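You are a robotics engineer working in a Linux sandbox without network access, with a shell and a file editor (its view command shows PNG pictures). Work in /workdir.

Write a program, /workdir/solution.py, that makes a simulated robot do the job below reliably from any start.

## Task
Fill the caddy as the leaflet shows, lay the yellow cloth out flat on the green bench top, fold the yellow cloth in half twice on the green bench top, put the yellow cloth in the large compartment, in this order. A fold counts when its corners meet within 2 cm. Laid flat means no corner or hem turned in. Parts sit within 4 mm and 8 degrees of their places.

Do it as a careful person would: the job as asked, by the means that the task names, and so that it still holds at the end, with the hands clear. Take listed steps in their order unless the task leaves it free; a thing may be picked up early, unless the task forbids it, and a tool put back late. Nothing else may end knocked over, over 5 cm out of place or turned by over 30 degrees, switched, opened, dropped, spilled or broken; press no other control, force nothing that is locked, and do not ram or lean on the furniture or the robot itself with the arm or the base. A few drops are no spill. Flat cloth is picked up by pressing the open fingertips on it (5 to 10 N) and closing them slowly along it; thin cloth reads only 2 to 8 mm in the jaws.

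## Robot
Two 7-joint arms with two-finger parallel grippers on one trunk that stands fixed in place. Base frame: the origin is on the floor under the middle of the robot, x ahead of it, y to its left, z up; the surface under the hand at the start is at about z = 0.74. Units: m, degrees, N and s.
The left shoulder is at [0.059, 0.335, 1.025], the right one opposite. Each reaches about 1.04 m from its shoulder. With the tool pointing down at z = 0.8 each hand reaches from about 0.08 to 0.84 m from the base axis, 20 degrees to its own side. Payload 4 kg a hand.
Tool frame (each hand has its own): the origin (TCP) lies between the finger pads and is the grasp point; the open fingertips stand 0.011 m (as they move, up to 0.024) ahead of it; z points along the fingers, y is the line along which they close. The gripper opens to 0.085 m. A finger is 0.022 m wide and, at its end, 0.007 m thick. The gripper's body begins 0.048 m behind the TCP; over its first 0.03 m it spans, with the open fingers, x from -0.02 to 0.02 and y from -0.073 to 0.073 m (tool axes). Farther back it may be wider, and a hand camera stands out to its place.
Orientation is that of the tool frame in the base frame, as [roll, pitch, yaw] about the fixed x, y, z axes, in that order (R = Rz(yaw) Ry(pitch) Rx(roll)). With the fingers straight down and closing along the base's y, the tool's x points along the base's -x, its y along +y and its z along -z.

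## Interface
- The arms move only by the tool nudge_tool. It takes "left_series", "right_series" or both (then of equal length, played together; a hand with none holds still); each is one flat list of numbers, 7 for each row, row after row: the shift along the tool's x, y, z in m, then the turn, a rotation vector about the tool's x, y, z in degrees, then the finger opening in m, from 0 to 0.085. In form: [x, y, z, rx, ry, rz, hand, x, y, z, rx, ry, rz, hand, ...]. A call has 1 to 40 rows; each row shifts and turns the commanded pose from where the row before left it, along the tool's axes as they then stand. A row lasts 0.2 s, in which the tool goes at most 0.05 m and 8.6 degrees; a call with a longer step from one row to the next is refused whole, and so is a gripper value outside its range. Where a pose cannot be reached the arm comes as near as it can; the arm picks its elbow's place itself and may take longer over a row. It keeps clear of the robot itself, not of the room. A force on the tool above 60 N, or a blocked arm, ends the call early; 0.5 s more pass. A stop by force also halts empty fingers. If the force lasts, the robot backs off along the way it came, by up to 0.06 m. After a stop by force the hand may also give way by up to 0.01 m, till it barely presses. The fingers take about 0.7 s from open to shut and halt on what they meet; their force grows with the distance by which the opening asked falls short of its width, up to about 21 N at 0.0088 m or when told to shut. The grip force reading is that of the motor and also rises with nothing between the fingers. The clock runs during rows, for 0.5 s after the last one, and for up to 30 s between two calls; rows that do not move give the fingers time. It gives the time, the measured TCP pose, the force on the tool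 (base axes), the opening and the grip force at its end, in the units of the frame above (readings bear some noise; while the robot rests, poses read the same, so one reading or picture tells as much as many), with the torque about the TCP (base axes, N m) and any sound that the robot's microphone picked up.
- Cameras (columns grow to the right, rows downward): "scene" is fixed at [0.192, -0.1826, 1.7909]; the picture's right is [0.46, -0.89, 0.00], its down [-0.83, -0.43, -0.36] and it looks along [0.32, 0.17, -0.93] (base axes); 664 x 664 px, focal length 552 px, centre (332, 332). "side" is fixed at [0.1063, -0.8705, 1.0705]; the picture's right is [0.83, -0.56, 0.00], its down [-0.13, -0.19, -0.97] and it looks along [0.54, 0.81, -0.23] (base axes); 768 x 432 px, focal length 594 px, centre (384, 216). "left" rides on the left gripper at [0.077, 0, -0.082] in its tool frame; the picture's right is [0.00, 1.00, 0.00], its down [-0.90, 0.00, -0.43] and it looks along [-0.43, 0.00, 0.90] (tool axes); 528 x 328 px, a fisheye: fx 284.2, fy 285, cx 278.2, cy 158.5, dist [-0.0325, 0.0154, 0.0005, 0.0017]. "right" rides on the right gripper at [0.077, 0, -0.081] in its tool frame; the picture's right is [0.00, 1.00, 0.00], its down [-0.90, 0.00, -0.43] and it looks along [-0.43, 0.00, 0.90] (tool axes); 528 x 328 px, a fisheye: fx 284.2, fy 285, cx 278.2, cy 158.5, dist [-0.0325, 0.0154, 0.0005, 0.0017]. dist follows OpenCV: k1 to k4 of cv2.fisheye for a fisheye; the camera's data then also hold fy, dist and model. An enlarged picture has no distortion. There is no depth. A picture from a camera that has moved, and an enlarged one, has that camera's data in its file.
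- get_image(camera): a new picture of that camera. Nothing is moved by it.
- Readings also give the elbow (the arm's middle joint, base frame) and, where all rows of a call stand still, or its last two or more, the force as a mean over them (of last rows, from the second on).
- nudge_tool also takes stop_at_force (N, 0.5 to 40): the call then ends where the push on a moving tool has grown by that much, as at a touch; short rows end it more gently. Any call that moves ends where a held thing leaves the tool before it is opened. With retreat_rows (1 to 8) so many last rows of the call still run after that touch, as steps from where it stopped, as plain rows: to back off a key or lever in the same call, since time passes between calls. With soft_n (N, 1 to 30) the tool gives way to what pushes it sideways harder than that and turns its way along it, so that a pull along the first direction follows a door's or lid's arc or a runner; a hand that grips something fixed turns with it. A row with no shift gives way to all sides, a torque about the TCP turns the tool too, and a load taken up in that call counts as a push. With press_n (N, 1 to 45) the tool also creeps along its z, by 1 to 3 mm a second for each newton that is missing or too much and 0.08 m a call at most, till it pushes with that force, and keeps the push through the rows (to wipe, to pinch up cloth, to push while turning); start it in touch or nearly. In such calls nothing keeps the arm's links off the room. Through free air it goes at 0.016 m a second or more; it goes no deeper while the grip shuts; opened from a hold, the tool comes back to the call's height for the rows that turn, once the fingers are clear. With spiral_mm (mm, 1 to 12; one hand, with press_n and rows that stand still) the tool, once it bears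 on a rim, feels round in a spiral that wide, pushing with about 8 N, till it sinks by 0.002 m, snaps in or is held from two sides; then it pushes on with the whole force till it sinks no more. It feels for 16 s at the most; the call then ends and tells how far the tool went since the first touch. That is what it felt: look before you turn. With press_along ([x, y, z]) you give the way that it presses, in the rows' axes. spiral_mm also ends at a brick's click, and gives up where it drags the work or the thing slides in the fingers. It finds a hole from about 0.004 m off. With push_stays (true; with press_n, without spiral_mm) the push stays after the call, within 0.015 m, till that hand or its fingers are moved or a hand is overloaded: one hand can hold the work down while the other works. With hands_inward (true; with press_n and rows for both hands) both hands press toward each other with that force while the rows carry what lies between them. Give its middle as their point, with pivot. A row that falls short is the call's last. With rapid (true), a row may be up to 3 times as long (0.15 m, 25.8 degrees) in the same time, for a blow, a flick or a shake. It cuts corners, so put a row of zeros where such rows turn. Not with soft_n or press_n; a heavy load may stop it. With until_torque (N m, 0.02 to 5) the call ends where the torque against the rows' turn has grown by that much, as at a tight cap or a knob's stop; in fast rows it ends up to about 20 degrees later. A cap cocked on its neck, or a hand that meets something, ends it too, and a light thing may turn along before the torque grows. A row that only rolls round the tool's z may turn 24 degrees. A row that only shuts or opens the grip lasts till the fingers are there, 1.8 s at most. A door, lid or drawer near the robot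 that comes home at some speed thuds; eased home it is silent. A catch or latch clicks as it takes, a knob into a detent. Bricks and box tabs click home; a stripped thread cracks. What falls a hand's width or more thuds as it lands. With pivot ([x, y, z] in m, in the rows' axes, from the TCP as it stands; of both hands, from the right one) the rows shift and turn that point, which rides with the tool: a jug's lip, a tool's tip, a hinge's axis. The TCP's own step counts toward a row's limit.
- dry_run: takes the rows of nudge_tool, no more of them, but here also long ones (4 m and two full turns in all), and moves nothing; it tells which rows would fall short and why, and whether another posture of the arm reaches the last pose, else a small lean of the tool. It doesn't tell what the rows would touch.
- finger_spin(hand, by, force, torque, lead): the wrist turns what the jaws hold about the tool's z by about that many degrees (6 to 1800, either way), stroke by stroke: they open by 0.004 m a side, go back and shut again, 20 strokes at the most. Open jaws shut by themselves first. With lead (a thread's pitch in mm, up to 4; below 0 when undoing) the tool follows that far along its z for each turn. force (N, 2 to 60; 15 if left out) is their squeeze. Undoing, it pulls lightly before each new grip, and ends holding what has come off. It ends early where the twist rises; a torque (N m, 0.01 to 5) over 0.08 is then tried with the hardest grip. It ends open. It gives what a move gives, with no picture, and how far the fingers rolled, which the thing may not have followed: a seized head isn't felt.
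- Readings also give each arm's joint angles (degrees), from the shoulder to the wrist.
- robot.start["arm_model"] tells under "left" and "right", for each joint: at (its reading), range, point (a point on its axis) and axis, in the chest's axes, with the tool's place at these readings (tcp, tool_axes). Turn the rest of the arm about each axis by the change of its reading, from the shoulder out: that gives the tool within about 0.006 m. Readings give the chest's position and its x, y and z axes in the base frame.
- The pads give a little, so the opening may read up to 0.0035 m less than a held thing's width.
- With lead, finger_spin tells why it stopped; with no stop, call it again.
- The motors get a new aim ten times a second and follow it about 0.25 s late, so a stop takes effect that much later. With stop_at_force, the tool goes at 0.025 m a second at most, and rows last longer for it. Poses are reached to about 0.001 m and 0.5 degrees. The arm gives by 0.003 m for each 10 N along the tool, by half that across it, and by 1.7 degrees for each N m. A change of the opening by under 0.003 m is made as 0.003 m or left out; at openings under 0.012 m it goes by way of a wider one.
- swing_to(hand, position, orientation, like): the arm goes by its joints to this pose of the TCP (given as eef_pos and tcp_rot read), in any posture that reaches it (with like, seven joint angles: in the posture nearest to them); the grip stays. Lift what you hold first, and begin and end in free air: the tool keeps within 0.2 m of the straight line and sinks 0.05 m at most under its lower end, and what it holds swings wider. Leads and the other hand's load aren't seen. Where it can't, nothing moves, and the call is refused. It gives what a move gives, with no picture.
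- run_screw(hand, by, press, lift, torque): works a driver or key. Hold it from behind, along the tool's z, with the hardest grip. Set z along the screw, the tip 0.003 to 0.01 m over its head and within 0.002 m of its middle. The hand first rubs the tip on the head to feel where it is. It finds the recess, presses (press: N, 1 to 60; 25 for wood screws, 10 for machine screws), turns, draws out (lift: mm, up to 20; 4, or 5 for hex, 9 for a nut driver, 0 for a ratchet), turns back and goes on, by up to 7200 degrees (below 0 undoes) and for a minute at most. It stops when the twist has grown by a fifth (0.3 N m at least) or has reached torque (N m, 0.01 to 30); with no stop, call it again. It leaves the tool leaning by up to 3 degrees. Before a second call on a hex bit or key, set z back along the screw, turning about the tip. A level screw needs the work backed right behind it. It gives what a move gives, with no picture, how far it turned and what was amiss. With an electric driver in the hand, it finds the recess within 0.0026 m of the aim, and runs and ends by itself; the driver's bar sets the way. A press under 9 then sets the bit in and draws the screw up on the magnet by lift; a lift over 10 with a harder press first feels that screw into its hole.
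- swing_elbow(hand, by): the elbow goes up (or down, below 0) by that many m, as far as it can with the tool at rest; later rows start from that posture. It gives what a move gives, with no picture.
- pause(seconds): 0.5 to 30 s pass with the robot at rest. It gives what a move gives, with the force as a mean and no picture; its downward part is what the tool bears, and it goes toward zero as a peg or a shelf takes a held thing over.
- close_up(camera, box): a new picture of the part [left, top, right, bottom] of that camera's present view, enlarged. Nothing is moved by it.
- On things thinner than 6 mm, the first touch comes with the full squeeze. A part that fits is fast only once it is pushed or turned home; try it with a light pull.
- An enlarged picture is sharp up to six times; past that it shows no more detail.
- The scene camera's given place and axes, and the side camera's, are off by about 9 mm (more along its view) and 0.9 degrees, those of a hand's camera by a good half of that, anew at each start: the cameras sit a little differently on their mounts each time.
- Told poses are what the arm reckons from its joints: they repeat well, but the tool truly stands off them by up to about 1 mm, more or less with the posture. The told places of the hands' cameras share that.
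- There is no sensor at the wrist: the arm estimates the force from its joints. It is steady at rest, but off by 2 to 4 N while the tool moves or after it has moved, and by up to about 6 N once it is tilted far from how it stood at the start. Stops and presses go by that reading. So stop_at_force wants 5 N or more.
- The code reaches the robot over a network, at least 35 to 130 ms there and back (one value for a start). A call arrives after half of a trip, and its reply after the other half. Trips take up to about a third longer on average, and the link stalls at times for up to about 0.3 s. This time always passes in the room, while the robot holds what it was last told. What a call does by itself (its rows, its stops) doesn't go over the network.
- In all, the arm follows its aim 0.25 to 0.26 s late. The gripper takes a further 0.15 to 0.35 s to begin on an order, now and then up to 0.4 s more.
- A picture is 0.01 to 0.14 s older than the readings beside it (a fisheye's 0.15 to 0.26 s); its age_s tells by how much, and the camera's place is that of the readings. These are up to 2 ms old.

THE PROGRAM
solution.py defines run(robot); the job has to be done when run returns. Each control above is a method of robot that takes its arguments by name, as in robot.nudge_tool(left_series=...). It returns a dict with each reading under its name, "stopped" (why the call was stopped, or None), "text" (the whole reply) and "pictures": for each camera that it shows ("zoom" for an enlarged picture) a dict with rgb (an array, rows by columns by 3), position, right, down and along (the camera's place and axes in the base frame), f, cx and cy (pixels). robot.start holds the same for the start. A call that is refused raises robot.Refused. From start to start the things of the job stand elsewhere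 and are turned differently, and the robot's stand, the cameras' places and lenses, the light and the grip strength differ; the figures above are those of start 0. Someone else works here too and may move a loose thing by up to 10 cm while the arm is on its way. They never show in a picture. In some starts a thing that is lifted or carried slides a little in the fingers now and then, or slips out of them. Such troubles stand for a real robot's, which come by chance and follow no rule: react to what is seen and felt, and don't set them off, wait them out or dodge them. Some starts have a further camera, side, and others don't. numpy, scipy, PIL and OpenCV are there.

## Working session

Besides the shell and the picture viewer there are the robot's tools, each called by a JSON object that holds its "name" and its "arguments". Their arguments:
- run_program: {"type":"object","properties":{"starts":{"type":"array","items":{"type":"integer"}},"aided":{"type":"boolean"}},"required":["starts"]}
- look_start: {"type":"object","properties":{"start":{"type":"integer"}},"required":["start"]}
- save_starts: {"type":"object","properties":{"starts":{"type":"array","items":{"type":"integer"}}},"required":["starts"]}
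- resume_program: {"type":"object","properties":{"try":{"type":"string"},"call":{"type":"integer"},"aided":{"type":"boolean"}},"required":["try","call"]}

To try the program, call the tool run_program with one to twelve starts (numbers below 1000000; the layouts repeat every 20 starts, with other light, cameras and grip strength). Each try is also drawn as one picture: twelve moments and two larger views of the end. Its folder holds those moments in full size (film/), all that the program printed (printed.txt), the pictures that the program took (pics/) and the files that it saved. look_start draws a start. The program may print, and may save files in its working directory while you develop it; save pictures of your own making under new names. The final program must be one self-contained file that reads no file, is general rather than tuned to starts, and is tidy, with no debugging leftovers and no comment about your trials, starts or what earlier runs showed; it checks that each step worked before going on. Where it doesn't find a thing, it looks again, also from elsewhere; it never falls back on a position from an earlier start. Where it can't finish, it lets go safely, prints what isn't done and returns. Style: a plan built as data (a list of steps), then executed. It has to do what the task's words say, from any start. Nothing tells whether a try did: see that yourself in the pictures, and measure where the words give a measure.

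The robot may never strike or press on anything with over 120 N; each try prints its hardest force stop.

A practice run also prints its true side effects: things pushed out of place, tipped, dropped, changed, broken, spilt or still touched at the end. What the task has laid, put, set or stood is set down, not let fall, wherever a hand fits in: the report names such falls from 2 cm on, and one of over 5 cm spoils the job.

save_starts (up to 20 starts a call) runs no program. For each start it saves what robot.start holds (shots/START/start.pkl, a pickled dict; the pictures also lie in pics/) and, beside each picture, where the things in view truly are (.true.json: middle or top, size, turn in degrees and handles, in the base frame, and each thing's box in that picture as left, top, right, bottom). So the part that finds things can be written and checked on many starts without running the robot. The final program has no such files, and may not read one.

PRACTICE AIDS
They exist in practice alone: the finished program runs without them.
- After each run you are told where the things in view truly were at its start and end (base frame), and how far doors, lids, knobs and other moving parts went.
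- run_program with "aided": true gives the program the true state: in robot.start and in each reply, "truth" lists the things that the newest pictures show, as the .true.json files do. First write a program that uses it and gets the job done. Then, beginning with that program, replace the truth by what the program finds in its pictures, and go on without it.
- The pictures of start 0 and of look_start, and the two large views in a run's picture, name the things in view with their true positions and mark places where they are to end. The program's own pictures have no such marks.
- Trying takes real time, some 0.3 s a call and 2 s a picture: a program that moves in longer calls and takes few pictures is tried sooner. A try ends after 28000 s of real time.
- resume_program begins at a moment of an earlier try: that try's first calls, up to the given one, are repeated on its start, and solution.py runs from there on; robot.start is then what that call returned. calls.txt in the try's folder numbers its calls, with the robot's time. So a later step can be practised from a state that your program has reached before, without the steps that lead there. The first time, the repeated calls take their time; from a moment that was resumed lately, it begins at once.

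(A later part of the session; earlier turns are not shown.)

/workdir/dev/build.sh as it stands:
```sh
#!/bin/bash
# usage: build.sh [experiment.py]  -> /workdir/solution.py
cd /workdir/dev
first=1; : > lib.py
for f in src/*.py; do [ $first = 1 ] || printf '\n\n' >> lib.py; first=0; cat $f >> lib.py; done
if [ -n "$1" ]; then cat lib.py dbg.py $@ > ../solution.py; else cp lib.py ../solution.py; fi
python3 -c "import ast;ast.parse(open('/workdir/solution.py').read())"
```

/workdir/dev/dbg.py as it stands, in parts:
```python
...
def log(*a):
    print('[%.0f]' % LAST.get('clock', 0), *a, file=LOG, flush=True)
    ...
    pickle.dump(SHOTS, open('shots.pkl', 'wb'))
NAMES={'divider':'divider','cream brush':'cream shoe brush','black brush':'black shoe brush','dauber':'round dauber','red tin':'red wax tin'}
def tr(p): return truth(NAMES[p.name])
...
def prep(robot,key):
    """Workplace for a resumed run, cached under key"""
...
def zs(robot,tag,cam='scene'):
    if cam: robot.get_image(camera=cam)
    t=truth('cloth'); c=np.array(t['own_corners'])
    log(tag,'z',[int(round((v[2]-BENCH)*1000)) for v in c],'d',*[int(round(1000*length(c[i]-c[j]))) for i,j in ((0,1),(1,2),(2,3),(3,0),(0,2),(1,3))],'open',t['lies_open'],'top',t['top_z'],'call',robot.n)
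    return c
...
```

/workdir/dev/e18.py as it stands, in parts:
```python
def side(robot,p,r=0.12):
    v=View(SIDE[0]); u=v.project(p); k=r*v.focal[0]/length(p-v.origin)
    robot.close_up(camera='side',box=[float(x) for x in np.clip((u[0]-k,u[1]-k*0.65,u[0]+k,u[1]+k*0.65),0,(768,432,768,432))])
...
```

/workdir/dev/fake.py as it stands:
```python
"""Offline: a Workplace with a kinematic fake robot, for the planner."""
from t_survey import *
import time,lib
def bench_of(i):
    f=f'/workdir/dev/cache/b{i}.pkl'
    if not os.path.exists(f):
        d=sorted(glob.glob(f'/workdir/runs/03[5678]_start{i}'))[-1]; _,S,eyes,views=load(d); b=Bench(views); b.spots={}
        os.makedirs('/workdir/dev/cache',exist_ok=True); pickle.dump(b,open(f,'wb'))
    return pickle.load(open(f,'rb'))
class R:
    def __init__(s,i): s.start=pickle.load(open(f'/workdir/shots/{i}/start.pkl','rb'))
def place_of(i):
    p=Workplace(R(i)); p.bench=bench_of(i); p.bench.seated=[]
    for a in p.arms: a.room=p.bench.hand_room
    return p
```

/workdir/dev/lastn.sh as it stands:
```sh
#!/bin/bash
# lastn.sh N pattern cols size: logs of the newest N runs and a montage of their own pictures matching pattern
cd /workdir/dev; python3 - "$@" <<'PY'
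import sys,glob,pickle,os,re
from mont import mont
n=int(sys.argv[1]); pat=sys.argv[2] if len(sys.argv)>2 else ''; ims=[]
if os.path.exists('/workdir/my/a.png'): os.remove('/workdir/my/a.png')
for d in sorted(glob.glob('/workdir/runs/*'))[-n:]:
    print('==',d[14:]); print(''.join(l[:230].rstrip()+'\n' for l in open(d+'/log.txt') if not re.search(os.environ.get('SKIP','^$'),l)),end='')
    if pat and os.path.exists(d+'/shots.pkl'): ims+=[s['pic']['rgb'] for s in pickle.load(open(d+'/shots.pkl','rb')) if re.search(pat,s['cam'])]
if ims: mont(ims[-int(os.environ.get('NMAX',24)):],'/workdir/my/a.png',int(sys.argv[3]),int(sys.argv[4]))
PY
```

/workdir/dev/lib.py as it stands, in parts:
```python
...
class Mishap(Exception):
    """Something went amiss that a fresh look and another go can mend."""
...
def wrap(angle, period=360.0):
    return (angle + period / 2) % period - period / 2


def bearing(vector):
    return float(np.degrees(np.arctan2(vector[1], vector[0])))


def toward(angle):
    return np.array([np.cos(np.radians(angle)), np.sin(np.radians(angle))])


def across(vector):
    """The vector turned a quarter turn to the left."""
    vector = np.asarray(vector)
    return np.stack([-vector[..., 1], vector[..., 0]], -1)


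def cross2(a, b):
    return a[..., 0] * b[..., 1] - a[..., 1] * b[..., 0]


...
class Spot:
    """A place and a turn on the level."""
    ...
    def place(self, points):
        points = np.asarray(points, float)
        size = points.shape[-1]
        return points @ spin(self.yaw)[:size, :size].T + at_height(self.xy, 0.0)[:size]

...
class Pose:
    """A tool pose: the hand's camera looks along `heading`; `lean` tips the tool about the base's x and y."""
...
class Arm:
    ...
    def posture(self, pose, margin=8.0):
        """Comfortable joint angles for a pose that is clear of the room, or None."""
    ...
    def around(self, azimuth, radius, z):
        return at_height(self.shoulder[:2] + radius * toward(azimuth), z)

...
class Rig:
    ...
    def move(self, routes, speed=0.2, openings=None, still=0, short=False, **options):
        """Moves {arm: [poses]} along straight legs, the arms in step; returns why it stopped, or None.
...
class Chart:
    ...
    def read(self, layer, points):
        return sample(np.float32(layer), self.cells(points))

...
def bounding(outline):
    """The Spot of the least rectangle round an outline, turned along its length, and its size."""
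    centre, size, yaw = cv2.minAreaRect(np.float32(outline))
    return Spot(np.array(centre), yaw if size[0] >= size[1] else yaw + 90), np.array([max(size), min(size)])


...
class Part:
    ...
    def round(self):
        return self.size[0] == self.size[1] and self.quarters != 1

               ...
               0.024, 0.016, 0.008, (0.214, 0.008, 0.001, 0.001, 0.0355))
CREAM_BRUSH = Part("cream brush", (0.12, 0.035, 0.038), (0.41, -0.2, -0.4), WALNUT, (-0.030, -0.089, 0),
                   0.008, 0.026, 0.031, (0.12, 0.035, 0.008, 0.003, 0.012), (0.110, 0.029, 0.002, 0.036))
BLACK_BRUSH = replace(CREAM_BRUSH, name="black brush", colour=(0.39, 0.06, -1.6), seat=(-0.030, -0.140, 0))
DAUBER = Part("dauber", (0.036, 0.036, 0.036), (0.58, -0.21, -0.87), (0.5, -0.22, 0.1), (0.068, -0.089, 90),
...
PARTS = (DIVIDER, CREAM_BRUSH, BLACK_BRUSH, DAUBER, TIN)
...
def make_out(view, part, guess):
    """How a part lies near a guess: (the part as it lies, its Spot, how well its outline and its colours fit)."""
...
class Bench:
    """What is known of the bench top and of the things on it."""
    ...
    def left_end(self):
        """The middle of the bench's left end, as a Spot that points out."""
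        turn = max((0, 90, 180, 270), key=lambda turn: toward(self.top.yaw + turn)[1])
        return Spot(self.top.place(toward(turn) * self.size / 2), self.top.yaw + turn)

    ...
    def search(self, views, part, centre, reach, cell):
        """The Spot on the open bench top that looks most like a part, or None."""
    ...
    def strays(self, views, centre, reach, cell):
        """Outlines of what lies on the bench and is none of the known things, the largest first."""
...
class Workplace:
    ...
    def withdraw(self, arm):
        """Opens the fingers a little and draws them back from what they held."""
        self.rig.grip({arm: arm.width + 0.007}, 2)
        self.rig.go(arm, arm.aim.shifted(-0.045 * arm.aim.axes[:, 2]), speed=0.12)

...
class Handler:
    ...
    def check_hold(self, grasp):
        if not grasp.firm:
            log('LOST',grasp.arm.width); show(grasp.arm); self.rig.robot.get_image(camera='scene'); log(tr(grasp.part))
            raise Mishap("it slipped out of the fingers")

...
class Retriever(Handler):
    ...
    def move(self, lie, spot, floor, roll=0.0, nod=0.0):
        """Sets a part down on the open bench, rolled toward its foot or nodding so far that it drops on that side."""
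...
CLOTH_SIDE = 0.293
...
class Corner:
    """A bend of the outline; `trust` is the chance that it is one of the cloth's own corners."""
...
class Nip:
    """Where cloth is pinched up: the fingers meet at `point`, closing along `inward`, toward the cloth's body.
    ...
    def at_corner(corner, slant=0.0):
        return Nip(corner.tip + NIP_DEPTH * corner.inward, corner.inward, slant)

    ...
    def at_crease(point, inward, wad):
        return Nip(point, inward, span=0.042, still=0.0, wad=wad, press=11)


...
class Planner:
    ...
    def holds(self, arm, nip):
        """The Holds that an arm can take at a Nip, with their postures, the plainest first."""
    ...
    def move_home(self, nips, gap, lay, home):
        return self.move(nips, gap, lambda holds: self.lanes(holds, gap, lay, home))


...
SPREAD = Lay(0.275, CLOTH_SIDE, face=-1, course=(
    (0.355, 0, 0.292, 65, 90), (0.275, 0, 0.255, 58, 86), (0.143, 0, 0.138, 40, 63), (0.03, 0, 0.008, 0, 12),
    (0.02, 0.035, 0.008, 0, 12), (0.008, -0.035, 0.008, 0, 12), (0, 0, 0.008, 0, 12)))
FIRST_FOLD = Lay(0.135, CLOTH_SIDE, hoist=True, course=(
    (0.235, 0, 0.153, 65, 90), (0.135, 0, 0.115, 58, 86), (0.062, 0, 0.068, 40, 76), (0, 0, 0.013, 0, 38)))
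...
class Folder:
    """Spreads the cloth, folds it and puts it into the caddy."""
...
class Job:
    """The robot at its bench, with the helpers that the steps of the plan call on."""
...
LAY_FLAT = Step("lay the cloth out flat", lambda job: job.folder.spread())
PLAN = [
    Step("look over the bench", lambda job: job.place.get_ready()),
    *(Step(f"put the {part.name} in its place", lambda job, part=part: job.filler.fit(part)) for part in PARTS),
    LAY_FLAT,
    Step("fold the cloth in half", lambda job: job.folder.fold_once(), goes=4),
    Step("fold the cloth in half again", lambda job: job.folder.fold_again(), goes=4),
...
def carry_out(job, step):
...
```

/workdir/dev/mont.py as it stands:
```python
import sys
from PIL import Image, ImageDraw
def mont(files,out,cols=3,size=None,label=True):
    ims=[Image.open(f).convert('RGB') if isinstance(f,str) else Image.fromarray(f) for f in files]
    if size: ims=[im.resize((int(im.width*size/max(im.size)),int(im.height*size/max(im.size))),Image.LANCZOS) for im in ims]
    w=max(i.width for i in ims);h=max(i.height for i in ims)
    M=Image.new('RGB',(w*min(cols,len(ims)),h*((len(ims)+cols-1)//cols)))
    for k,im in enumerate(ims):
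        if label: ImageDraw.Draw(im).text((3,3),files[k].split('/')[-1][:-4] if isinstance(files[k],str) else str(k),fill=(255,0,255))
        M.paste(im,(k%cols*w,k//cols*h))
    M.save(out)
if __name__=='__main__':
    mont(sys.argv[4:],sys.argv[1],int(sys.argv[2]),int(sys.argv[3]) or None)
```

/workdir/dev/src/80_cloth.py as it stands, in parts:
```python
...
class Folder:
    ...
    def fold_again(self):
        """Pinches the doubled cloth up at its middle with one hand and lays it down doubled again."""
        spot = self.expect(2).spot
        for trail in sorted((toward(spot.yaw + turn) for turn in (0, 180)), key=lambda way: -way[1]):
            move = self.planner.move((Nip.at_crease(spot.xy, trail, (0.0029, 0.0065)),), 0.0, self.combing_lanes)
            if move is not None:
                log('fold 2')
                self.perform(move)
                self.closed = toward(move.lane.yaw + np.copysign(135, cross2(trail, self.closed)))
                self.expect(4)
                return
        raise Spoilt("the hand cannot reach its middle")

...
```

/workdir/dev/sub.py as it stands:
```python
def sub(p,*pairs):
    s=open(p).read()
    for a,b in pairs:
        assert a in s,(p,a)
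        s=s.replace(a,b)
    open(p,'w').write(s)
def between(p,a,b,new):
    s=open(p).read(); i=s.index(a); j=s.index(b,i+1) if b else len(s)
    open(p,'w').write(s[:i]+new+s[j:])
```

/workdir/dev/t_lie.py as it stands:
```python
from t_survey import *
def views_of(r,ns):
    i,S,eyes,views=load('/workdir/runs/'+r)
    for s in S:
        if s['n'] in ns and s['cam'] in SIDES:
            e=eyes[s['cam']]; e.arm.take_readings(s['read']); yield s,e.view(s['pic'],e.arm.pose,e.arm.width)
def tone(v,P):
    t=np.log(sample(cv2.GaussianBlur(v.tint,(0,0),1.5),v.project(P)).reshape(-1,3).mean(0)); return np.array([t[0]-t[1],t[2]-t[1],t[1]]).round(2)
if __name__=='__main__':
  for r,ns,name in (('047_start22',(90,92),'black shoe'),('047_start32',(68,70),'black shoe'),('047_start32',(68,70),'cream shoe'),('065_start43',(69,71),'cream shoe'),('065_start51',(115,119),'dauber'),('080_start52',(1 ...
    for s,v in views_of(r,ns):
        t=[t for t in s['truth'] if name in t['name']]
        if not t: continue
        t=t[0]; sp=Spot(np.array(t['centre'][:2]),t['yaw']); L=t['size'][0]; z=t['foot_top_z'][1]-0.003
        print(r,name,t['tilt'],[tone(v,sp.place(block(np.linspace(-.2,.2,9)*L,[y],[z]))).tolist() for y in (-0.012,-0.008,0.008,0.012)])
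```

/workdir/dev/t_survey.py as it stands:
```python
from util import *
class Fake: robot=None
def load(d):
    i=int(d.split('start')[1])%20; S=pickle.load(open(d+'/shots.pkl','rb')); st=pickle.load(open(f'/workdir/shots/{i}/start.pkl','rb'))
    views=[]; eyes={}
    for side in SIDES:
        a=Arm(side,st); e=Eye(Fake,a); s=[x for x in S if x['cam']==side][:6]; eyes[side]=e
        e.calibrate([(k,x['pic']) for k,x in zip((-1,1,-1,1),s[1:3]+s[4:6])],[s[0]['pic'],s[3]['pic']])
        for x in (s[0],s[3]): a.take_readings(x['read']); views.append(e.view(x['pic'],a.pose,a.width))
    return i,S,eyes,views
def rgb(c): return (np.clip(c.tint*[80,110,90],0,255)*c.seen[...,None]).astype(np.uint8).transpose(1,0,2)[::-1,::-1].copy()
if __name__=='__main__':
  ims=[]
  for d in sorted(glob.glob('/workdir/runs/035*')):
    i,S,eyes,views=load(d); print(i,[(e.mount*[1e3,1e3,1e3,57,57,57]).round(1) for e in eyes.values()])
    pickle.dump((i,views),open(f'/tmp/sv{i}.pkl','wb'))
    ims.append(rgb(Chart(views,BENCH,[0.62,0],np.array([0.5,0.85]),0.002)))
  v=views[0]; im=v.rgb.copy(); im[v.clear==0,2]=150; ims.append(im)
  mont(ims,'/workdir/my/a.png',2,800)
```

```bash
cd /workdir/dev; python3 - <<'E'
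from sub import *
sub('src/55_handling.py',('''            raise Mishap("it slipped out of the fingers")''','''            if grasp.arm.width < 0.001:
                self.place.withdraw(grasp.arm)
            raise Mishap("it slipped out of the fingers")'''))
E
./build.sh empty.py; cat > t_lie2.py <<'E'
from t_lie import *
import lib,time,re
lib.log=print
P={p.name:p for p in PARTS}; NAMES={'divider':'divider','cream brush':'cream shoe brush','black brush':'black shoe brush','dauber':'round dauber','red tin':'red wax tin'}
def test(r,ns,name,seated):
    i,S,eyes,views=load('/workdir/runs/'+r); b=Bench(views); part=P[name]; b.seated=list(PARTS[:seated]); b.spots={p:s for p,s in b.spots.items() if PARTS.index(p)>seated}
    for s,v in views_of(r,ns):
        t=[t for t in s['truth'] if NAMES[name] in t['name']]
        if not t: continue
        t=t[0]; t0=time.time(); G=[bounding(o) for o in b.strays([v],np.array(t['centre'][:2]),0.2,0.0015)]
        print(r,name,'tilt',t['tilt'],'blobs',[((g.xy-t['centre'][:2])*1000).round().tolist()+(z*1000).round().tolist() for g,z in G])
        if G:
            lie,spot,share,like=max((make_out(v,part,g) for g,_ in G[:3]),key=lambda o:o[2]+2*o[3]); print('   ->',lie.quarters,round(share,2),round(float(like),2),((spot.xy-t['centre'][:2])*1000).round(1),round(spot.yaw),t['yaw'],'%.1fs'%(time.time()-t0))
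for r,ns,name,k in (('047_start22',(90,),'black brush',2),('047_start32',(68,),'cream brush',1),('065_start43',(69,),'cream brush',1),('065_start51',(115,),'dauber',3),('080_start52',(142,),'black brush',2)): test(r,ns,name,k)
for r in ('080_start41','080_start45','080_start53'):
    L=open(f'/workdir/runs/{r}/log.txt').read(); S=pickle.load(open(f'/workdir/runs/{r}/shots.pkl','rb'))
    for k,p in enumerate(PARTS):
        n=int(re.search(rf'STEP put the {p.name} in its place (\d+)',L)[1]); test(r,([s['n'] for s in S if s['n']>n][0],),p.name,k)
E
python3 t_lie2.py
```

```text
047_start22 black brush tilt 95 blobs [[-2.0, 2.0, 128.0, 40.0]]
  make_out [(1, 328, np.float64(0.59), 0.81), (0, 148, np.float64(0.52), 0.41), (2, 148, np.float64(0.44), 0.26), (1, 149, np.float64(0.46), 0.02)]
   -> 1 0.59 0.81 [-0.8 -0.6] 328 148.0 0.2s
047_start32 cream brush tilt 95 blobs [[-3.0, 1.0, 128.0, 43.0]]
  make_out [(1, 342, np.float64(0.55), 0.9), (2, 162, np.float64(0.41), 0.49), (0, 162, np.float64(0.5), 0.45), (1, 162, np.float64(0.47), 0.14)]
   -> 1 0.55 0.9 [-1.5 -2.3] 342 162.0 0.3s
065_start43 cream brush tilt 95 blobs [[3.0, -1.0, 128.0, 42.0], [133.0, -99.0, 200.0, 10.0], [129.0, 34.0, 57.0, 11.0]]
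  make_out [(1, 311, np.float64(0.53), 0.77), (0, 132, np.float64(0.48), 0.48), (2, 131, np.float64(0.42), 0.43), (1, 132, np.float64(0.47), 0.17)]
  make_out [(2, 92, np.float64(0.48), 0.24), (1, 92, np.float64(0.4), 0.22), (0, 92, np.float64(0.4), 0.22), (1, 272, np.float64(0.46), 0.17)]
  make_out [(1, 90, np.float64(0.14), 0.1), (2, 90, np.float64(0.07), 0.12), (1, 270, 0.0, 0.08), (0, 90, 0.0, 0.08)]
   -> 1 0.53 0.77 [-0.6 -0.6] 311 131.0 0.6s
065_start51 dauber tilt 93 blobs [[2.0, -3.0, 41.0, 37.0]]
  make_out [(1, 361, np.float64(0.86), 0.88), (1, 361, np.float64(0.86), 0.88), (1, 361, np.float64(0.86), 0.88), (2, 89, np.float64(0.41), 0.53)]
   -> 1 0.86 0.88 [ 1.2 -0.4] 361 2.0 0.9s
080_start52 black brush tilt 95 blobs [[-2.0, -2.0, 127.0, 40.0]]
  make_out [(1, 43, np.float64(0.52), 0.9), (0, 43, np.float64(0.48), 0.43), (2, 43, np.float64(0.42), 0.42), (1, 224, np.float64(0.44), 0.04)]
   -> 1 0.52 0.9 [ 0.9 -0.5] 43 -137.0 0.3s
080_start41 divider tilt 0 blobs [[-1.0, -3.0, 224.0, 12.0]]
  make_out [(0, 83, np.float64(1.0), 0.95), (1, 83, np.float64(0.46), 0.42), (1, 263, np.float64(0.46), 0.13)]
   -> 0 1.0 0.95 [-0.5 -1.2] 83 -97.0 0.4s
080_start41 cream brush tilt 0 blobs [[-0.0, -4.0, 127.0, 36.0]]
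  make_out [(0, 87, np.float64(0.98), 0.89), (1, 87, np.float64(0.8), 0.5), (1, 267, np.float64(0.78), 0.5), (2, 87, np.float64(0.5), 0.14)]
   -> 0 0.98 0.89 [-0.2 -1. ] 87 87.0 0.2s
080_start41 black brush tilt 0 blobs [[1.0, 0.0, 124.0, 35.0]]
  make_out [(0, 164, np.float64(1.0), 0.93), (1, 164, np.float64(0.79), 0.51), (1, 344, np.float64(0.77), 0.47), (2, 164, np.float64(0.42), 0.02)]
   -> 0 1.0 0.93 [-0.3  0. ] 164 164.0 0.3s
080_start41 dauber tilt 0 blobs [[-1.0, -1.0, 42.0, 36.0]]
  make_out [(0, 101, np.float64(0.95), 0.9), (1, 116, np.float64(0.39), 0.62), (1, 245, np.float64(0.38), 0.57), (1, 162, np.float64(0.4), 0.55)]
   -> 0 0.95 0.9 [-0.3 -0.8] 101 11.0 1.0s
080_start41 red tin tilt 0 blobs [[-1.0, 0.0, 39.0, 37.0]]
  make_out [(0, 177, np.float64(0.86), 0.82), (1, 420, np.float64(0.24), 0.42), (1, 390, np.float64(0.2), 0.41), (1, 450, np.float64(0.16), 0.43)]
   -> 0 0.86 0.82 [0.  0.4] 177 -139.0 0.7s
080_start45 divider tilt 0 blobs [[0.0, -5.0, 229.0, 11.0], [-46.0, -179.0, 44.0, 11.0]]
  make_out [(0, 84, np.float64(0.95), 0.94), (1, 84, np.float64(0.46), 0.44), (1, 264, np.float64(0.46), 0.44)]
  make_out [(0, 78, np.float64(0.23), 0.16), (1, 258, np.float64(0.27), 0.01), (1, 78, np.float64(0.27), 0.0)]
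   -> 0 0.95 0.94 [ 0.6 -0.3] 84 -96.0 0.4s
080_start45 cream brush tilt 0 blobs [[-2.0, -0.0, 127.0, 36.0]]
  make_out [(0, 18, np.float64(1.0), 0.89), (1, 18, np.float64(0.76), 0.52), (1, 198, np.float64(0.74), 0.5), (2, 18, np.float64(0.45), 0.17)]
   -> 0 1.0 0.89 [-0.   0.2] 18 18.0 0.2s
080_start45 black brush tilt 0 blobs [[1.0, 1.0, 124.0, 35.0], [117.0, 111.0, 104.0, 54.0]]
  make_out [(0, 69, np.float64(1.0), 0.95), (1, 69, np.float64(0.72), 0.51), (1, 249, np.float64(0.74), 0.5), (2, 67, np.float64(0.35), 0.04)]
  make_out [(1, 76, np.float64(0.25), 0.01), (2, 76, np.float64(0.2), 0.02), (1, 256, np.float64(0.17), 0.0), (0, 76, np.float64(0.17), 0.0)]
   -> 0 1.0 0.95 [-0.1  0.3] 69 69.0 0.4s
080_start45 dauber tilt 0 blobs [[-0.0, -0.0, 43.0, 36.0]]
  make_out [(0, 31, np.float64(0.79), 0.75), (1, 209, np.float64(0.38), 0.66), (1, 208, np.float64(0.38), 0.66), (1, 134, np.float64(0.46), 0.58)]
   -> 0 0.79 0.75 [ 0.1 -0.4] 31 106.0 0.6s
080_start45 red tin tilt 0 blobs [[-0.0, -1.0, 39.0, 39.0]]
  make_out [(0, 89, np.float64(0.98), 0.65), (1, 90, np.float64(0.28), 0.29), (1, 330, np.float64(0.24), 0.29), (1, 270, np.float64(0.22), 0.3)]
   -> 0 0.98 0.65 [-0.6 -0.1] 89 5.0 0.9s
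080_start53 divider tilt 0 blobs [[-0.0, -5.0, 230.0, 12.0]]
  make_out [(0, 77, np.float64(1.0), 0.9), (1, 77, np.float64(0.46), 0.4), (1, 257, np.float64(0.46), 0.39)]
   -> 0 1.0 0.9 [ 0.6 -0.2] 77 -103.0 0.3s
080_start53 cream brush tilt 0 blobs [[-2.0, 1.0, 127.0, 36.0]]
  make_out [(0, 159, np.float64(1.0), 0.91), (1, 339, np.float64(0.73), 0.52), (1, 159, np.float64(0.76), 0.49), (2, 156, np.float64(0.35), 0.14)]
   -> 0 1.0 0.91 [ 0.3 -0.3] 159 159.0 0.2s
080_start53 black brush tilt 0 blobs [[1.0, -2.0, 125.0, 35.0]]
  make_out [(0, 100, np.float64(1.0), 0.94), (1, 100, np.float64(0.74), 0.49), (1, 280, np.float64(0.74), 0.48), (2, 100, np.float64(0.43), 0.02)]
   -> 0 1.0 0.94 [ 0.3 -0.2] 100 100.0 0.2s
080_start53 dauber tilt 0 blobs [[0.0, -1.0, 41.0, 35.0]]
  make_out [(0, 121, np.float64(0.89), 0.83), (1, 292, np.float64(0.44), 0.7), (1, 222, np.float64(0.46), 0.65), (1, 224, np.float64(0.42), 0.67)]
   -> 0 0.89 0.83 [ 0.4 -0.6] 121 41.0 1.0s
080_start53 red tin tilt 0 blobs [[-0.0, 1.0, 39.0, 39.0]]
  make_out [(0, 99, np.float64(0.94), 0.95), (1, 420, np.float64(0.3), 0.48), (1, 90, np.float64(0.27), 0.49), (1, 180, np.float64(0.25), 0.49)]
   -> 0 0.94 0.95 [-0.7  0.4] 99 169.0 1.1s
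```

```bash
cd /workdir/dev; cat > t_plan.py <<'E'
from fake import *
lib.log=lambda *a:None
import sys
rng=np.random.default_rng(1)
for i in range(int(sys.argv[1]),20,2):
    p=place_of(i); b=p.bench; b.seated=list(PARTS)
    for a in p.arms:
        a.aim=a.pose=Pose(a.around(a.sign*47,0.40,1.02),a.sign*110); a.joints=a.posture(a.aim)
    f=Folder(p); pl=f.planner; end=b.left_end(); out=[f'{i} home {f.home.round(2)} end {end.xy.round(2)} {round(end.yaw)}']
    t0=time.time(); ok=[0,0,0,0]; N=4; T=[0]*4
    for n in range(N):
        def timed(k,fn):
            t=time.time(); r=fn(); T[k]=max(T[k],time.time()-t); ok[k]+=r is not None; return r
        # spread from a random pair
        yaw=rng.uniform(-50,50)+rng.choice((0,180)); c=f.home+rng.uniform(-.03,.03,2); sp=Spot(c,yaw)
        cs=[Corner(0,sp.place([-0.1,s*0.13]),toward(yaw-s*45),90,1) for s in (1,-1)]
        m=timed(0,lambda:pl.move_home((Nip.at_corner(cs[0],-45),Nip.at_corner(cs[1],45)),0.212,SPREAD,f.home))
        if m is None: continue
        spot=Spot(m.lane.place([0.12,0]),m.lane.yaw); gap=CLOTH_SIDE-0.037
        def f1():
            o=[]
            for trail in (toward(spot.yaw+t) for t in (0,90,180,270)):
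                nips=[Nip.at_crease(spot.xy+s*gap/2*across(trail),trail,(0,1)) for s in (1,-1)]
                mv=pl.move_home(nips,gap*1.023,FIRST_FOLD,f.home)
                if mv: o.append((sum(abs(h.pitch) for h in mv.holds)+abs(wrap(mv.lane.yaw-bearing(trail)))/10,mv))
            return min(o,key=lambda x:x[0])[1] if o else None
        m1=timed(1,f1)
        if m1 is None: continue
        spot=Spot(m1.lane.place([0.055,0]),m1.lane.yaw+90); closed=-toward(m1.lane.yaw)
        trail=max((toward(spot.yaw+t) for t in (0,180)),key=lambda w:w[1])
        m2=timed(2,lambda:pl.move((Nip.at_crease(spot.xy,trail,(0,1)),),0.0,f.combing_lanes))
        if m2 is None: out.append(f'F2 fails {spot.xy.round(2)} {round(bearing(trail))}'); continue
        closed=toward(m2.lane.yaw+np.copysign(135,cross2(trail,closed))); c=m2.lane.place([0.055,0])
        m3=timed(3,lambda:pl.move((Nip(c+closed*0.075,-closed,span=0.041),),0.0,f.towing_lanes,Tow))
        out.append(f"[{m2.lane.xy.round(2)} p{m2.holds[0].pitch} "+(f'{m3.holds[0].arm.side[0]} p{m3.holds[0].pitch} {round(wrap(m3.lane.yaw))} c{round(wrap(m3.lane.yaw-b.caddy.yaw))}]' if m3 else f'STOW fails {round(bearing(-closed))}]'))
    print(ok,np.round(T,1),*out,flush=True)
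E
(python3 t_plan.py 0 > /tmp/p0.txt 2>&1 &  python3 t_plan.py 1 > /tmp/p1.txt 2>&1; wait); cat /tmp/p0.txt /tmp/p1.txt
```

```text
[4, 4, 4, 4] [1.4 5.  0.9 0.4] 0 home [0.55 0.05] end [0.68 0.55] 90 [[0.49 0.13] p0 r p0 52 c-45] [[0.49 0.13] p0 r p0 52 c-45] [[0.49 0.13] p0 r p0 52 c-45] [[0.49 0.13] p0 r p0 52 c-45]
[4, 4, 4, 4] [1.3 5.3 0.9 0.4] 2 home [0.44 0.12] end [0.53 0.65] 90 [[0.46 0.11] p0 r p0 109 c45] [[0.46 0.11] p0 r p0 109 c45] [[0.46 0.11] p0 r p0 109 c45] [[0.46 0.11] p0 r p0 109 c45]
[4, 4, 4, 4] [1.3 4.8 1.  0.4] 4 home [0.51 0.08] end [0.63 0.65] 90 [[0.44 0.11] p0 r p0 117 c-135] [[0.47 0.11] p0 r p0 117 c-135] [[0.47 0.11] p0 r p0 117 c-135] [[0.44 0.11] p0 r p0 117 c-135]
[4, 4, 4, 4] [1.1 3.1 0.7 0.5] 6 home [0.55 0.05] end [0.68 0.55] 90 [[0.49 0.13] p0 r p0 131 c135] [[0.49 0.09] p0 r p0 131 c135] [[0.49 0.09] p0 r p0 131 c135] [[0.49 0.13] p0 r p0 131 c135]
[4, 4, 4, 4] [1.2 2.5 0.7 0.3] 8 home [0.44 0.21] end [0.53 0.65] 90 [[0.46 0.19] p0 r p0 101 c135] [[0.46 0.15] p0 r p0 101 c135] [[0.43 0.19] p0 r p0 101 c135] [[0.43 0.15] p0 r p0 108 c142]
[4, 4, 4, 4] [1.3 4.9 1.  0.3] 10 home [0.55 0.08] end [0.68 0.7 ] 90 [[0.49 0.12] p0 r p0 151 c45] [[0.49 0.12] p0 r p0 151 c45] [[0.49 0.12] p0 r p0 151 c45] [[0.49 0.12] p0 r p0 151 c45]
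[3, 3, 3, 3] [1.6 3.4 0.8 0.4] 12 home [0.6  0.14] end [0.73 0.7 ] 90 [[0.54 0.12] p0 r p0 124 c-45] [[0.54 0.12] p0 r p0 124 c-45] [[0.54 0.12] p0 r p0 124 c-45]
[4, 4, 4, 4] [1.5 5.3 0.7 0.3] 14 home [0.55 0.12] end [0.68 0.65] 90 [[0.49 0.11] p0 r p0 107 c-135] [[0.49 0.11] p0 r p0 107 c-135] [[0.49 0.11] p0 r p0 107 c-135] [[0.49 0.11] p0 r p0 107 c-135]
[3, 3, 3, 3] [0.9 3.4 0.6 0.3] 16 home [0.5  0.14] end [0.63 0.65] 90 [[0.44 0.11] p0 r p0 74 c59] [[0.44 0.11] p0 r p0 74 c59] [[0.44 0.11] p0 r p0 74 c59]
[4, 4, 4, 4] [0.8 3.5 0.7 0.2] 18 home [0.5  0.05] end [0.58 0.55] 90 [[0.45 0.13] p0 r p0 77 c-45] [[0.45 0.13] p0 r p0 77 c-45] [[0.45 0.13] p0 r p0 77 c-45] [[0.45 0.13] p0 r p0 77 c-45]
[4, 4, 4, 4] [1.5 2.7 1.1 0.4] 1 home [0.5  0.19] end [0.63 0.64] 90 [[0.44 0.14] p0 r p0 104 c121] [[0.44 0.14] p0 r p0 104 c121] [[0.44 0.14] p0 r p0 104 c121] [[0.44 0.14] p0 r p0 104 c121]
[4, 4, 4, 4] [0.9 3.5 0.6 0.3] 3 home [0.5  0.12] end [0.63 0.65] 90 [[0.44 0.11] p0 r p0 113 c-45] [[0.44 0.11] p0 r p0 113 c-45] [[0.47 0.11] p0 r p0 113 c-45] [[0.44 0.11] p0 r p0 113 c-45]
[4, 4, 4, 4] [0.9 3.6 0.6 0.3] 5 home [0.47 0.07] end [0.52 0.5 ] 90 [[0.45 0.12] p0 r p0 79 c-135] [[0.45 0.12] p0 r p0 79 c-135] [[0.45 0.12] p0 r p0 79 c-135] [[0.45 0.12] p0 r p0 79 c-135]
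[4, 4, 4, 4] [1.  4.9 0.7 0.4] 7 home [0.55 0.23] end [0.68 0.7 ] 90 [[0.49 0.2 ] p0 r p0 144 c135] [[0.49 0.2 ] p0 r p0 144 c135] [[0.49 0.16] p0 r p0 130 c121] [[0.49 0.2 ] p0 r p0 144 c135]
[4, 4, 4, 4] [1.4 7.  1.  0.4] 9 home [0.5  0.19] end [0.62 0.65] 90 [[0.44 0.15] p0 r p0 102 c-45] [[0.44 0.15] p0 r p0 102 c-45] [[0.44 0.15] p0 r p0 102 c-45] [[0.44 0.15] p0 r p0 102 c-45]
[4, 4, 4, 4] [1.  4.1 0.8 0.3] 11 home [0.42 0.05] end [0.52 0.55] 90 [[0.45 0.13] p0 r p0 103 c38] [[0.45 0.13] p0 r p0 103 c38] [[0.45 0.13] p0 r p0 110 c45] [[0.45 0.13] p0 r p0 110 c45]
[4, 4, 4, 4] [1.2 3.6 0.6 0.2] 13 home [0.52 0.14] end [0.63 0.6 ] 90 [[0.44 0.14] p0 r p0 128 c135] [[0.47 0.14] p0 r p0 128 c135] [[0.47 0.14] p0 r p0 128 c135] [[0.47 0.14] p0 r p0 128 c135]
[2, 2, 2, 2] [1.6 4.5 0.6 1.2] 15 home [0.6  0.05] end [0.73 0.55] 90 [[0.54 0.13] p0 r p-20 133 c-142] [[0.54 0.13] p0 r p-20 133 c-142]
[4, 4, 4, 4] [1.  3.3 0.7 0.3] 17 home [0.5  0.12] end [0.63 0.65] 90 [[0.44 0.11] p0 r p0 65 c-135] [[0.47 0.11] p0 r p0 65 c-135] [[0.44 0.11] p0 r p0 65 c-135] [[0.44 0.11] p0 r p0 65 c-135]
[4, 4, 4, 4] [1.  3.6 0.7 0.3] 19 home [0.5  0.05] end [0.63 0.6 ] 90 [[0.47 0.14] p0 r p0 102 c135] [[0.47 0.14] p0 r p0 102 c135] [[0.44 0.14] p0 r p0 102 c135] [[0.47 0.14] p0 r p0 102 c135]
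```

```bash
cd /workdir/dev; cat > e30.py <<'E'
@exp
def run(robot):
    job=Job(robot); job.place=prep(robot,'46')
    for step in PLAN[PLAN.index(LAY_FLAT):]:
        log('STEP',step.name,robot.n); carry_out(job,step)
    zs(robot,'FINAL')
E
./build.sh e30.py
```

```text
(no output)
```

{"name": "resume_program", "arguments": {"try": "066_start46", "call": 211, "aided": true}}

```text
start 46: the program ran to its end; ended at 527 s after 35 calls; force stops 0; side effects: none; picture: runs/117_start46/film.png
truly, at the start (base frame, m): wooden caddy middle [0.641, -0.393, 0.755], turned -4.0 degrees; divider middle [0.452, 0.17, 0.758], turned -109.0 degrees; cream shoe brush middle [0.583, 0.347, 0.759], turned -99.0 degrees; black shoe brush middle [0.701, -0.064, 0.759], turned -90.0 degrees; round dauber middle [0.623, 0.014, 0.758], turned 81.0 degrees; red wax tin middle [0.419, 0.379, 0.752], turned 139.0 degrees; yellow cloth middle [0.674, 0.166, 0.763], its own corners [[0.662, 0.178, 0.741], [0.679, 0.072, 0.742], [0.612, 0.201, 0.741], [0.651, 0.269, 0.742]], 19% lying open; green bench top top [0.68, -0.1, 0.74], turned -90.0 degrees; large compartment top [0.646, -0.334, 0.746], turned -4.0 degrees
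truly, at the end (base frame, m): wooden caddy middle [0.642, -0.396, 0.755], turned -4.0 degrees; divider middle [0.639, -0.448, 0.764], turned 176.0 degrees; cream shoe brush middle [0.607, -0.482, 0.765], turned 176.0 degrees; black shoe brush middle [0.603, -0.535, 0.765], turned 176.0 degrees; round dauber middle [0.703, -0.489, 0.764], turned 50.0 degrees; red wax tin middle [0.7, -0.542, 0.758], turned 33.0 degrees; yellow cloth middle [0.437, 0.018, 0.743], its own corners [[0.366, 0.156, 0.746], [0.366, 0.154, 0.744], [0.376, -0.124, 0.741], [0.379, -0.123, 0.752]], 46% lying open; green bench top top [0.68, -0.1, 0.74], turned -90.0 degrees; large compartment top [0.646, -0.337, 0.746], turned -4.0 degrees
fold the cloth in half again: the fingers did not get hold of it
```

```bash
cd /workdir/dev; ./lastn.sh 1 'left|right' 4 400
```

```text
== 117_start46
[433] STEP lay the cloth out flat 0
[442] SEE 0 cover 1.01 size [298. 297.] lacks [4, 1, 1, 0]  | open 1.0 top 0.752 d 294 283 289 294 411 410
[442] STEP fold the cloth in half 4
[442] expect 1 [298. 297.] lack 5 fill 0.978
[442] fold 1 along last trail None
[442] move [('right', 1, 0, [0.532, -0.071]), ('left', 1, 0, [0.544, 0.185])] 0.262 [0.5  0.02] 180 face 1
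[456]   astray 0
[464]   lifted [0.0023, 0.0023] [0.0023, 0.0023] [0.0023, 0.0023]
[473]   laid [0.0023, 0.0023] [2. 6. 3.] [-2. -4.  0.]
[488]   relax left [-41.  14.   8.  95.  -2.  71. 120.]
[496] SEE 1 cover 0.51 size [300. 149.] lacks [80, 78, 75, 74]  | open 0.5 top 0.751 d 3 292 10 295 294 293
[496] expect 2 [300. 149.] lack 3 fill 0.979
[496] STEP fold the cloth in half again 23
[496] expect 2 [300. 149.] lack 3 fill 0.979
[496] fold 2
[496] move [('left', 1, 0, [0.439, 0.016])] 0.0 [0.4875 0.129 ] 90 face 1
[504]   astray 0
[513]   lifted [0.002] [0.002] [0.002]
[517] MISHAP fold the cloth in half again the fingers did not get hold of it
[527] SEE 2 cover 0.47 size [283. 161.] lacks [147, 147, 142, 45]  | open 0.46 top 0.768 d 3 278 11 279 280 277
[527] expect 2 [283. 161.] lack 15 fill 0.890
[527] Traceback (most recent call last):
  File "solution.py", line 2581, in run
    try: f(robot)
         ~^^^^^^^
  File "solution.py", line 2601, in run
    log('STEP',step.name,robot.n); carry_out(job,step)
                                   ~~~~~~~~~^^^^^^^^^^
  File "solution.py", line 2455, in carry_out
    return step.act(job)
           ~~~~~~~~^^^^^
  File "solution.py", line 2445, in <lambda>
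    Step("fold the cloth in half again", lambda job: job.folder.fold_again(), goes=4),
                                                     ~~~~~~~~~~~~~~~~~~~~~^^
  File "solution.py", line 2371, in fold_again
    spot = self.expect(2).spot
           ~~~~~~~~~~~^^^
  File "solution.py", line 2333, in expect
    raise Spoilt("it does not lie as it should")
<run_path>.Spoilt: it does not lie as it should
```

```bash
cd /workdir/dev; python3 - <<'E'
import pickle,glob
from mont import mont
S=pickle.load(open('/workdir/runs/117_start46/shots.pkl','rb'))
print([(s['n'],s['cam']) for s in S]); print(sorted(glob.glob('/workdir/runs/117_start46/film/*')))
mont([s['pic']['rgb'] for s in S if s['n']>18],'/workdir/my/a.png',3,620)
E
grep -h "lifted\|pinch\|width" ../runs/{098,099,10*,11*}_start46/log.txt | cut -c1-150 | head -60
```

```text
[(3, 'left'), (4, 'left'), (7, 'right'), (8, 'left'), (22, 'left'), (23, 'left'), (25, 'left'), (34, 'left'), (35, 'left')]
['/workdir/runs/117_start46/film/00_0s.png', '/workdir/runs/117_start46/film/01_29s.png', '/workdir/runs/117_start46/film/02_52s.png', '/workdir/runs/117_start46/film/03_85s.png', '/workdir/runs/117_start46/film/04_112s.png', '/workdir/runs/117_start46/film/05_146s.png', '/workdir/runs/117_start46/film/06_175s.png', '/workdir/runs/117_start46/film/07_224s.png', '/workdir/runs/117_start46/film/08_283s.png', '/workdir/runs/117_start46/film/09_350s.png', '/workdir/runs/117_start46/film/10_422s.png', '/workdir/runs/117_start46/film/11_527s.png']
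[504]   lifted [0.0043] [0.0043] [0.0043]
[546]   lifted [0.002] [0.002] [0.002]
[508]   lifted [0.0047] [0.0043] [0.0043]
[550]   lifted [0.0] [0.0] [0.0]
[508]   lifted [0.0047] [0.0047] [0.0047]
[550]   lifted [0.0016] [0.0016] [0.0016]
[504]   lifted [0.0039] [0.0039] [0.0039]
[547]   lifted [0.002] [0.002] [0.002]
[509]   lifted [0.0051] [0.0047] [0.0047]
[508]   lifted [0.0051] [0.0051] [0.0051]
[503]   lifted [0.0039] [0.0039] [0.0039]
[548]   lifted [0.0051] [0.0051] [0.0051]
[548] lifted z [7, 8, 3, 1] d 7 5 3 11 8 8 open 0.24 top 0.797 call 20
[508]   lifted [0.0055] [0.0051] [0.0051]
[553]   lifted [0.0043] [0.0043] [0.0031]
[553] lifted z [47, 51, 10, 1] d 9 55 9 61 53 62 open 0.26 top 0.796 call 19
[504]   lifted [0.0039] [0.0039] [0.0039]
[549]   lifted [0.0043] [0.0043] [0.0039]
[549] lifted z [3, 10, 3, 1] d 25 7 3 25 24 9 open 0.22 top 0.806 call 19
[508]   lifted [0.0051] [0.0047] [0.0047]
[552]   lifted [0.0094] [0.009] [0.0074]
[552] lifted z [4, 9, 3, 1] d 15 7 3 19 17 10 open 0.23 top 0.8 call 19
[509]   lifted [0.0051] [0.0047] [0.0047]
[553]   lifted [0.0039] [0.0039] [0.0039]
[553] lifted z [7, 10, 6, 1] d 8 14 5 23 21 17 open 0.22 top 0.809 call 19
[508]   lifted [0.0051] [0.0047] [0.0047]
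[551]   lifted [0.0055] [0.0055] [0.0035]
[551] lifted z [6, 9, 3, 1] d 8 7 2 12 11 9 open 0.25 top 0.8 call 19
[504]   lifted [0.0039] [0.0039] [0.0039]
[548]   lifted [0.0039] [0.0039] [0.0039]
[548] lifted z [2, 8, 1, 1] d 15 8 49 62 16 52 open 0.24 top 0.797 call 19
[508]   lifted [0.0055] [0.0051] [0.0051]
[551]   lifted [0.0039] [0.0039] [0.0035]
[551] lifted z [7, 9, 3, 1] d 7 6 4 8 8 9 open 0.25 top 0.793 call 19
[506]   lifted [0.0031] [0.0027] [0.0027]
[543]   lifted [0.0023] [0.0023] [0.0023]
[580]   lifted [0.0016] [0.0016] [0.0016]
[616]   lifted [0.002] [0.002] [0.002]
[464]   lifted [0.0023, 0.0023] [0.0023, 0.0023] [0.0023, 0.0023]
[513]   lifted [0.002] [0.002] [0.002]
```

View /workdir/my/a.png

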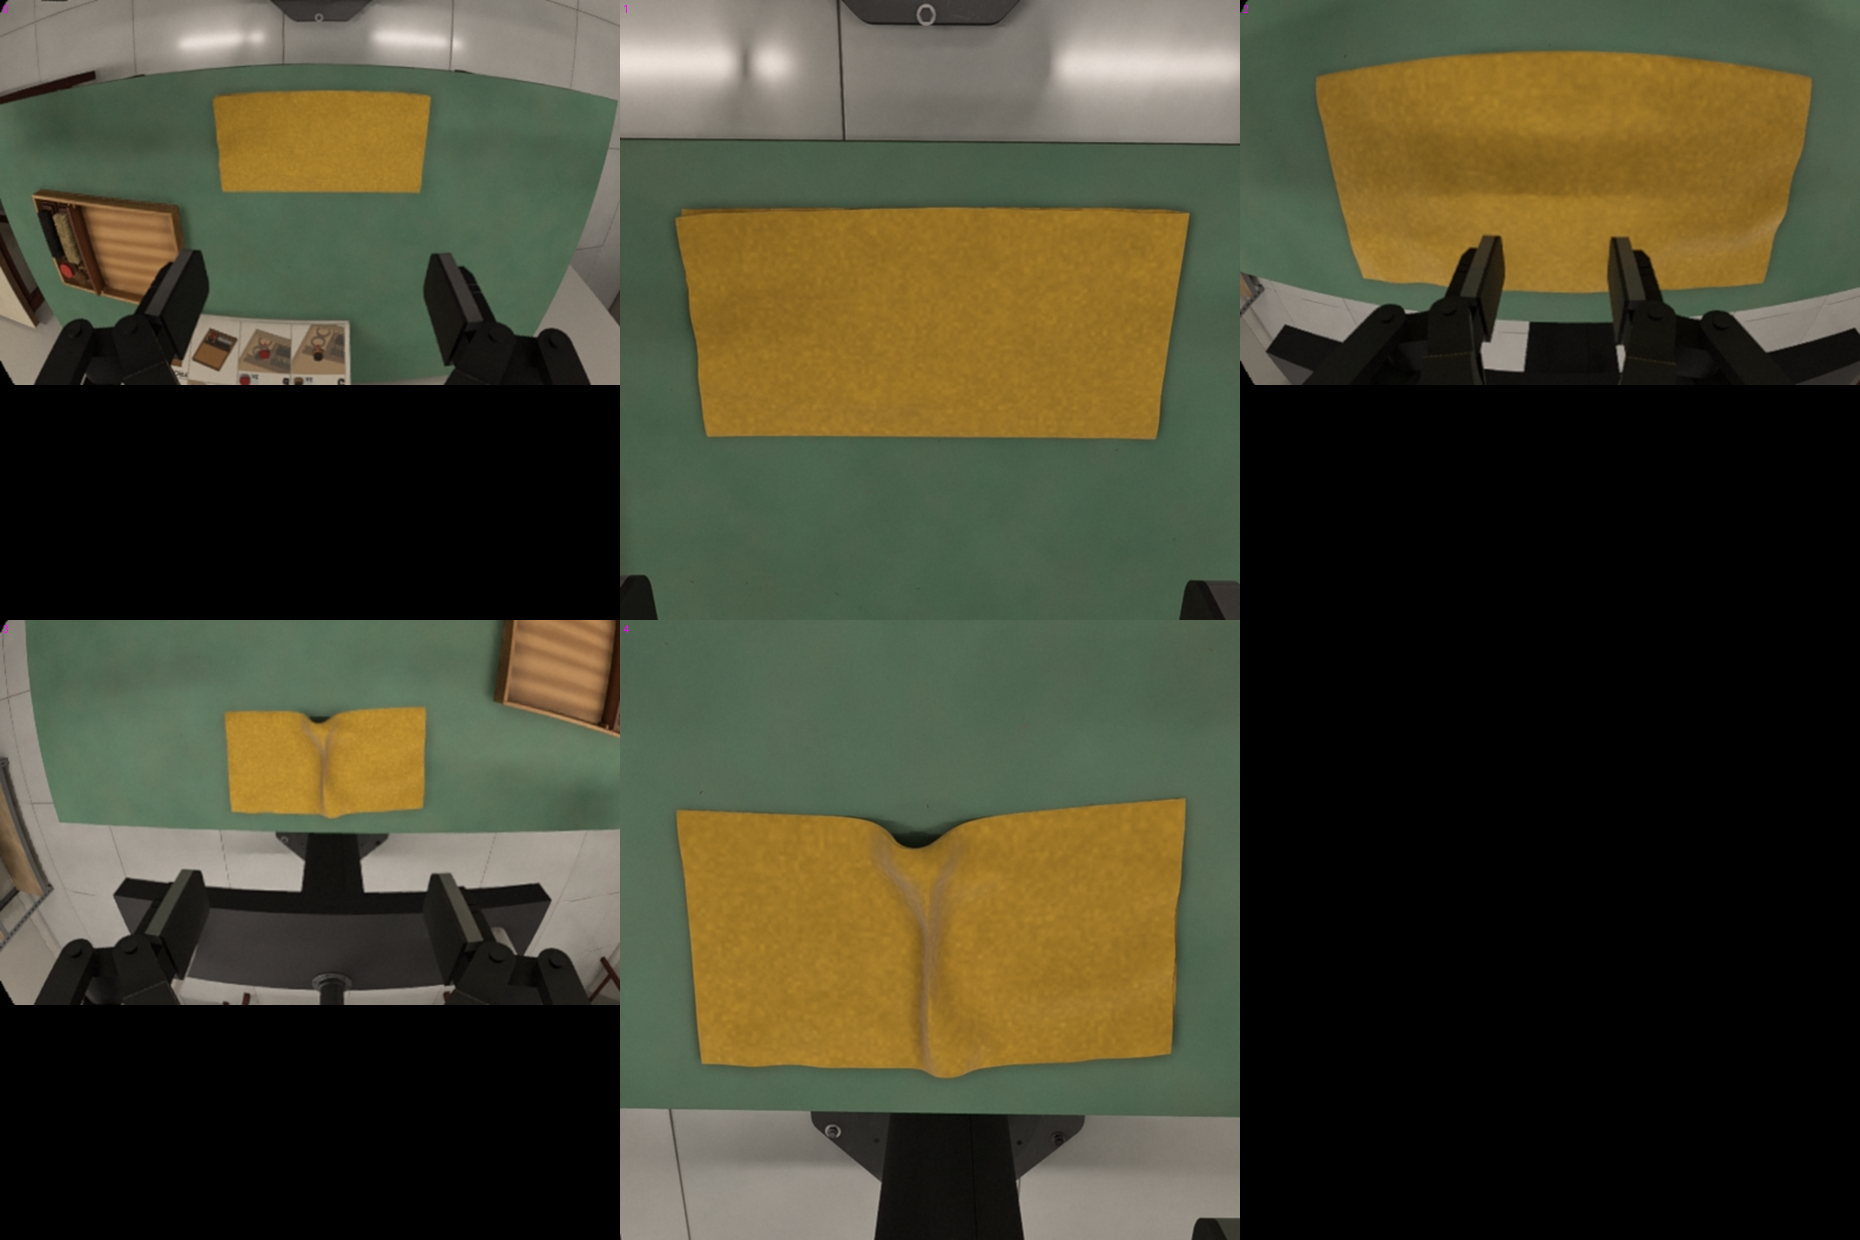

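```bash
cd /workdir/dev; sed -i 's/(0.0029, 0.0065)/(0.0015, 0.0065)/' src/80_cloth.py; cat > e31.py <<'E'
@exp
def run(robot):
    job=Job(robot); job.place=prep(robot,'46'); f=job.folder; f.closed=np.array([1.0,0]); f.where=Spot(np.array([0.44,0.016]),90.0)
    try:
        for step in PLAN[PLAN.index(LAY_FLAT)+2:]:
            log('STEP',step.name,robot.n); carry_out(job,step)
    finally: zs(robot,'FINAL')
E
./build.sh e31.py; tail -22 ../runs/117_start46/calls.txt | head -12
```

```text
225 473.4 s nudge_tool
226 475.8 s nudge_tool
227 476.8 s nudge_tool
228 478.5 s nudge_tool
229 482.3 s nudge_tool
230 488.1 s nudge_tool
231 490.6 s swing_to
232 496.1 s nudge_tool
233 496.2 s get_image
234 496.4 s close_up
235 504.3 s nudge_tool
236 504.4 s get_image
```

{"name": "resume_program", "arguments": {"try": "117_start46", "call": 231, "aided": true}}

```text
start 46: the program ran to its end; ended at 592 s after 36 calls; force stops 0; side effects: none; picture: runs/118_start46/film.png
truly, at the start (base frame, m): wooden caddy middle [0.641, -0.393, 0.755], turned -4.0 degrees; divider middle [0.452, 0.17, 0.758], turned -109.0 degrees; cream shoe brush middle [0.583, 0.347, 0.759], turned -99.0 degrees; black shoe brush middle [0.701, -0.064, 0.759], turned -90.0 degrees; round dauber middle [0.623, 0.014, 0.758], turned 81.0 degrees; red wax tin middle [0.419, 0.379, 0.752], turned 139.0 degrees; yellow cloth middle [0.674, 0.166, 0.763], its own corners [[0.662, 0.178, 0.741], [0.679, 0.072, 0.742], [0.612, 0.201, 0.741], [0.651, 0.269, 0.742]], 19% lying open; green bench top top [0.68, -0.1, 0.74], turned -90.0 degrees; large compartment top [0.646, -0.334, 0.746], turned -4.0 degrees
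truly, at the end (base frame, m): wooden caddy middle [0.642, -0.396, 0.755], turned -4.0 degrees; divider middle [0.639, -0.448, 0.764], turned 176.0 degrees; cream shoe brush middle [0.607, -0.482, 0.765], turned 176.0 degrees; black shoe brush middle [0.603, -0.535, 0.765], turned 176.0 degrees; round dauber middle [0.703, -0.489, 0.764], turned 50.0 degrees; red wax tin middle [0.7, -0.542, 0.758], turned 33.0 degrees; yellow cloth middle [0.628, -0.349, 0.749], its own corners [[0.547, -0.295, 0.753], [0.55, -0.287, 0.756], [0.55, -0.288, 0.749], [0.55, -0.289, 0.747]], 26% lying open; green bench top top [0.68, -0.1, 0.74], turned -90.0 degrees; large compartment top [0.646, -0.337, 0.746], turned -4.0 degrees; shoe care set leaflet middle [0.885, -0.139, 0.873], turned -89.0 degrees
```

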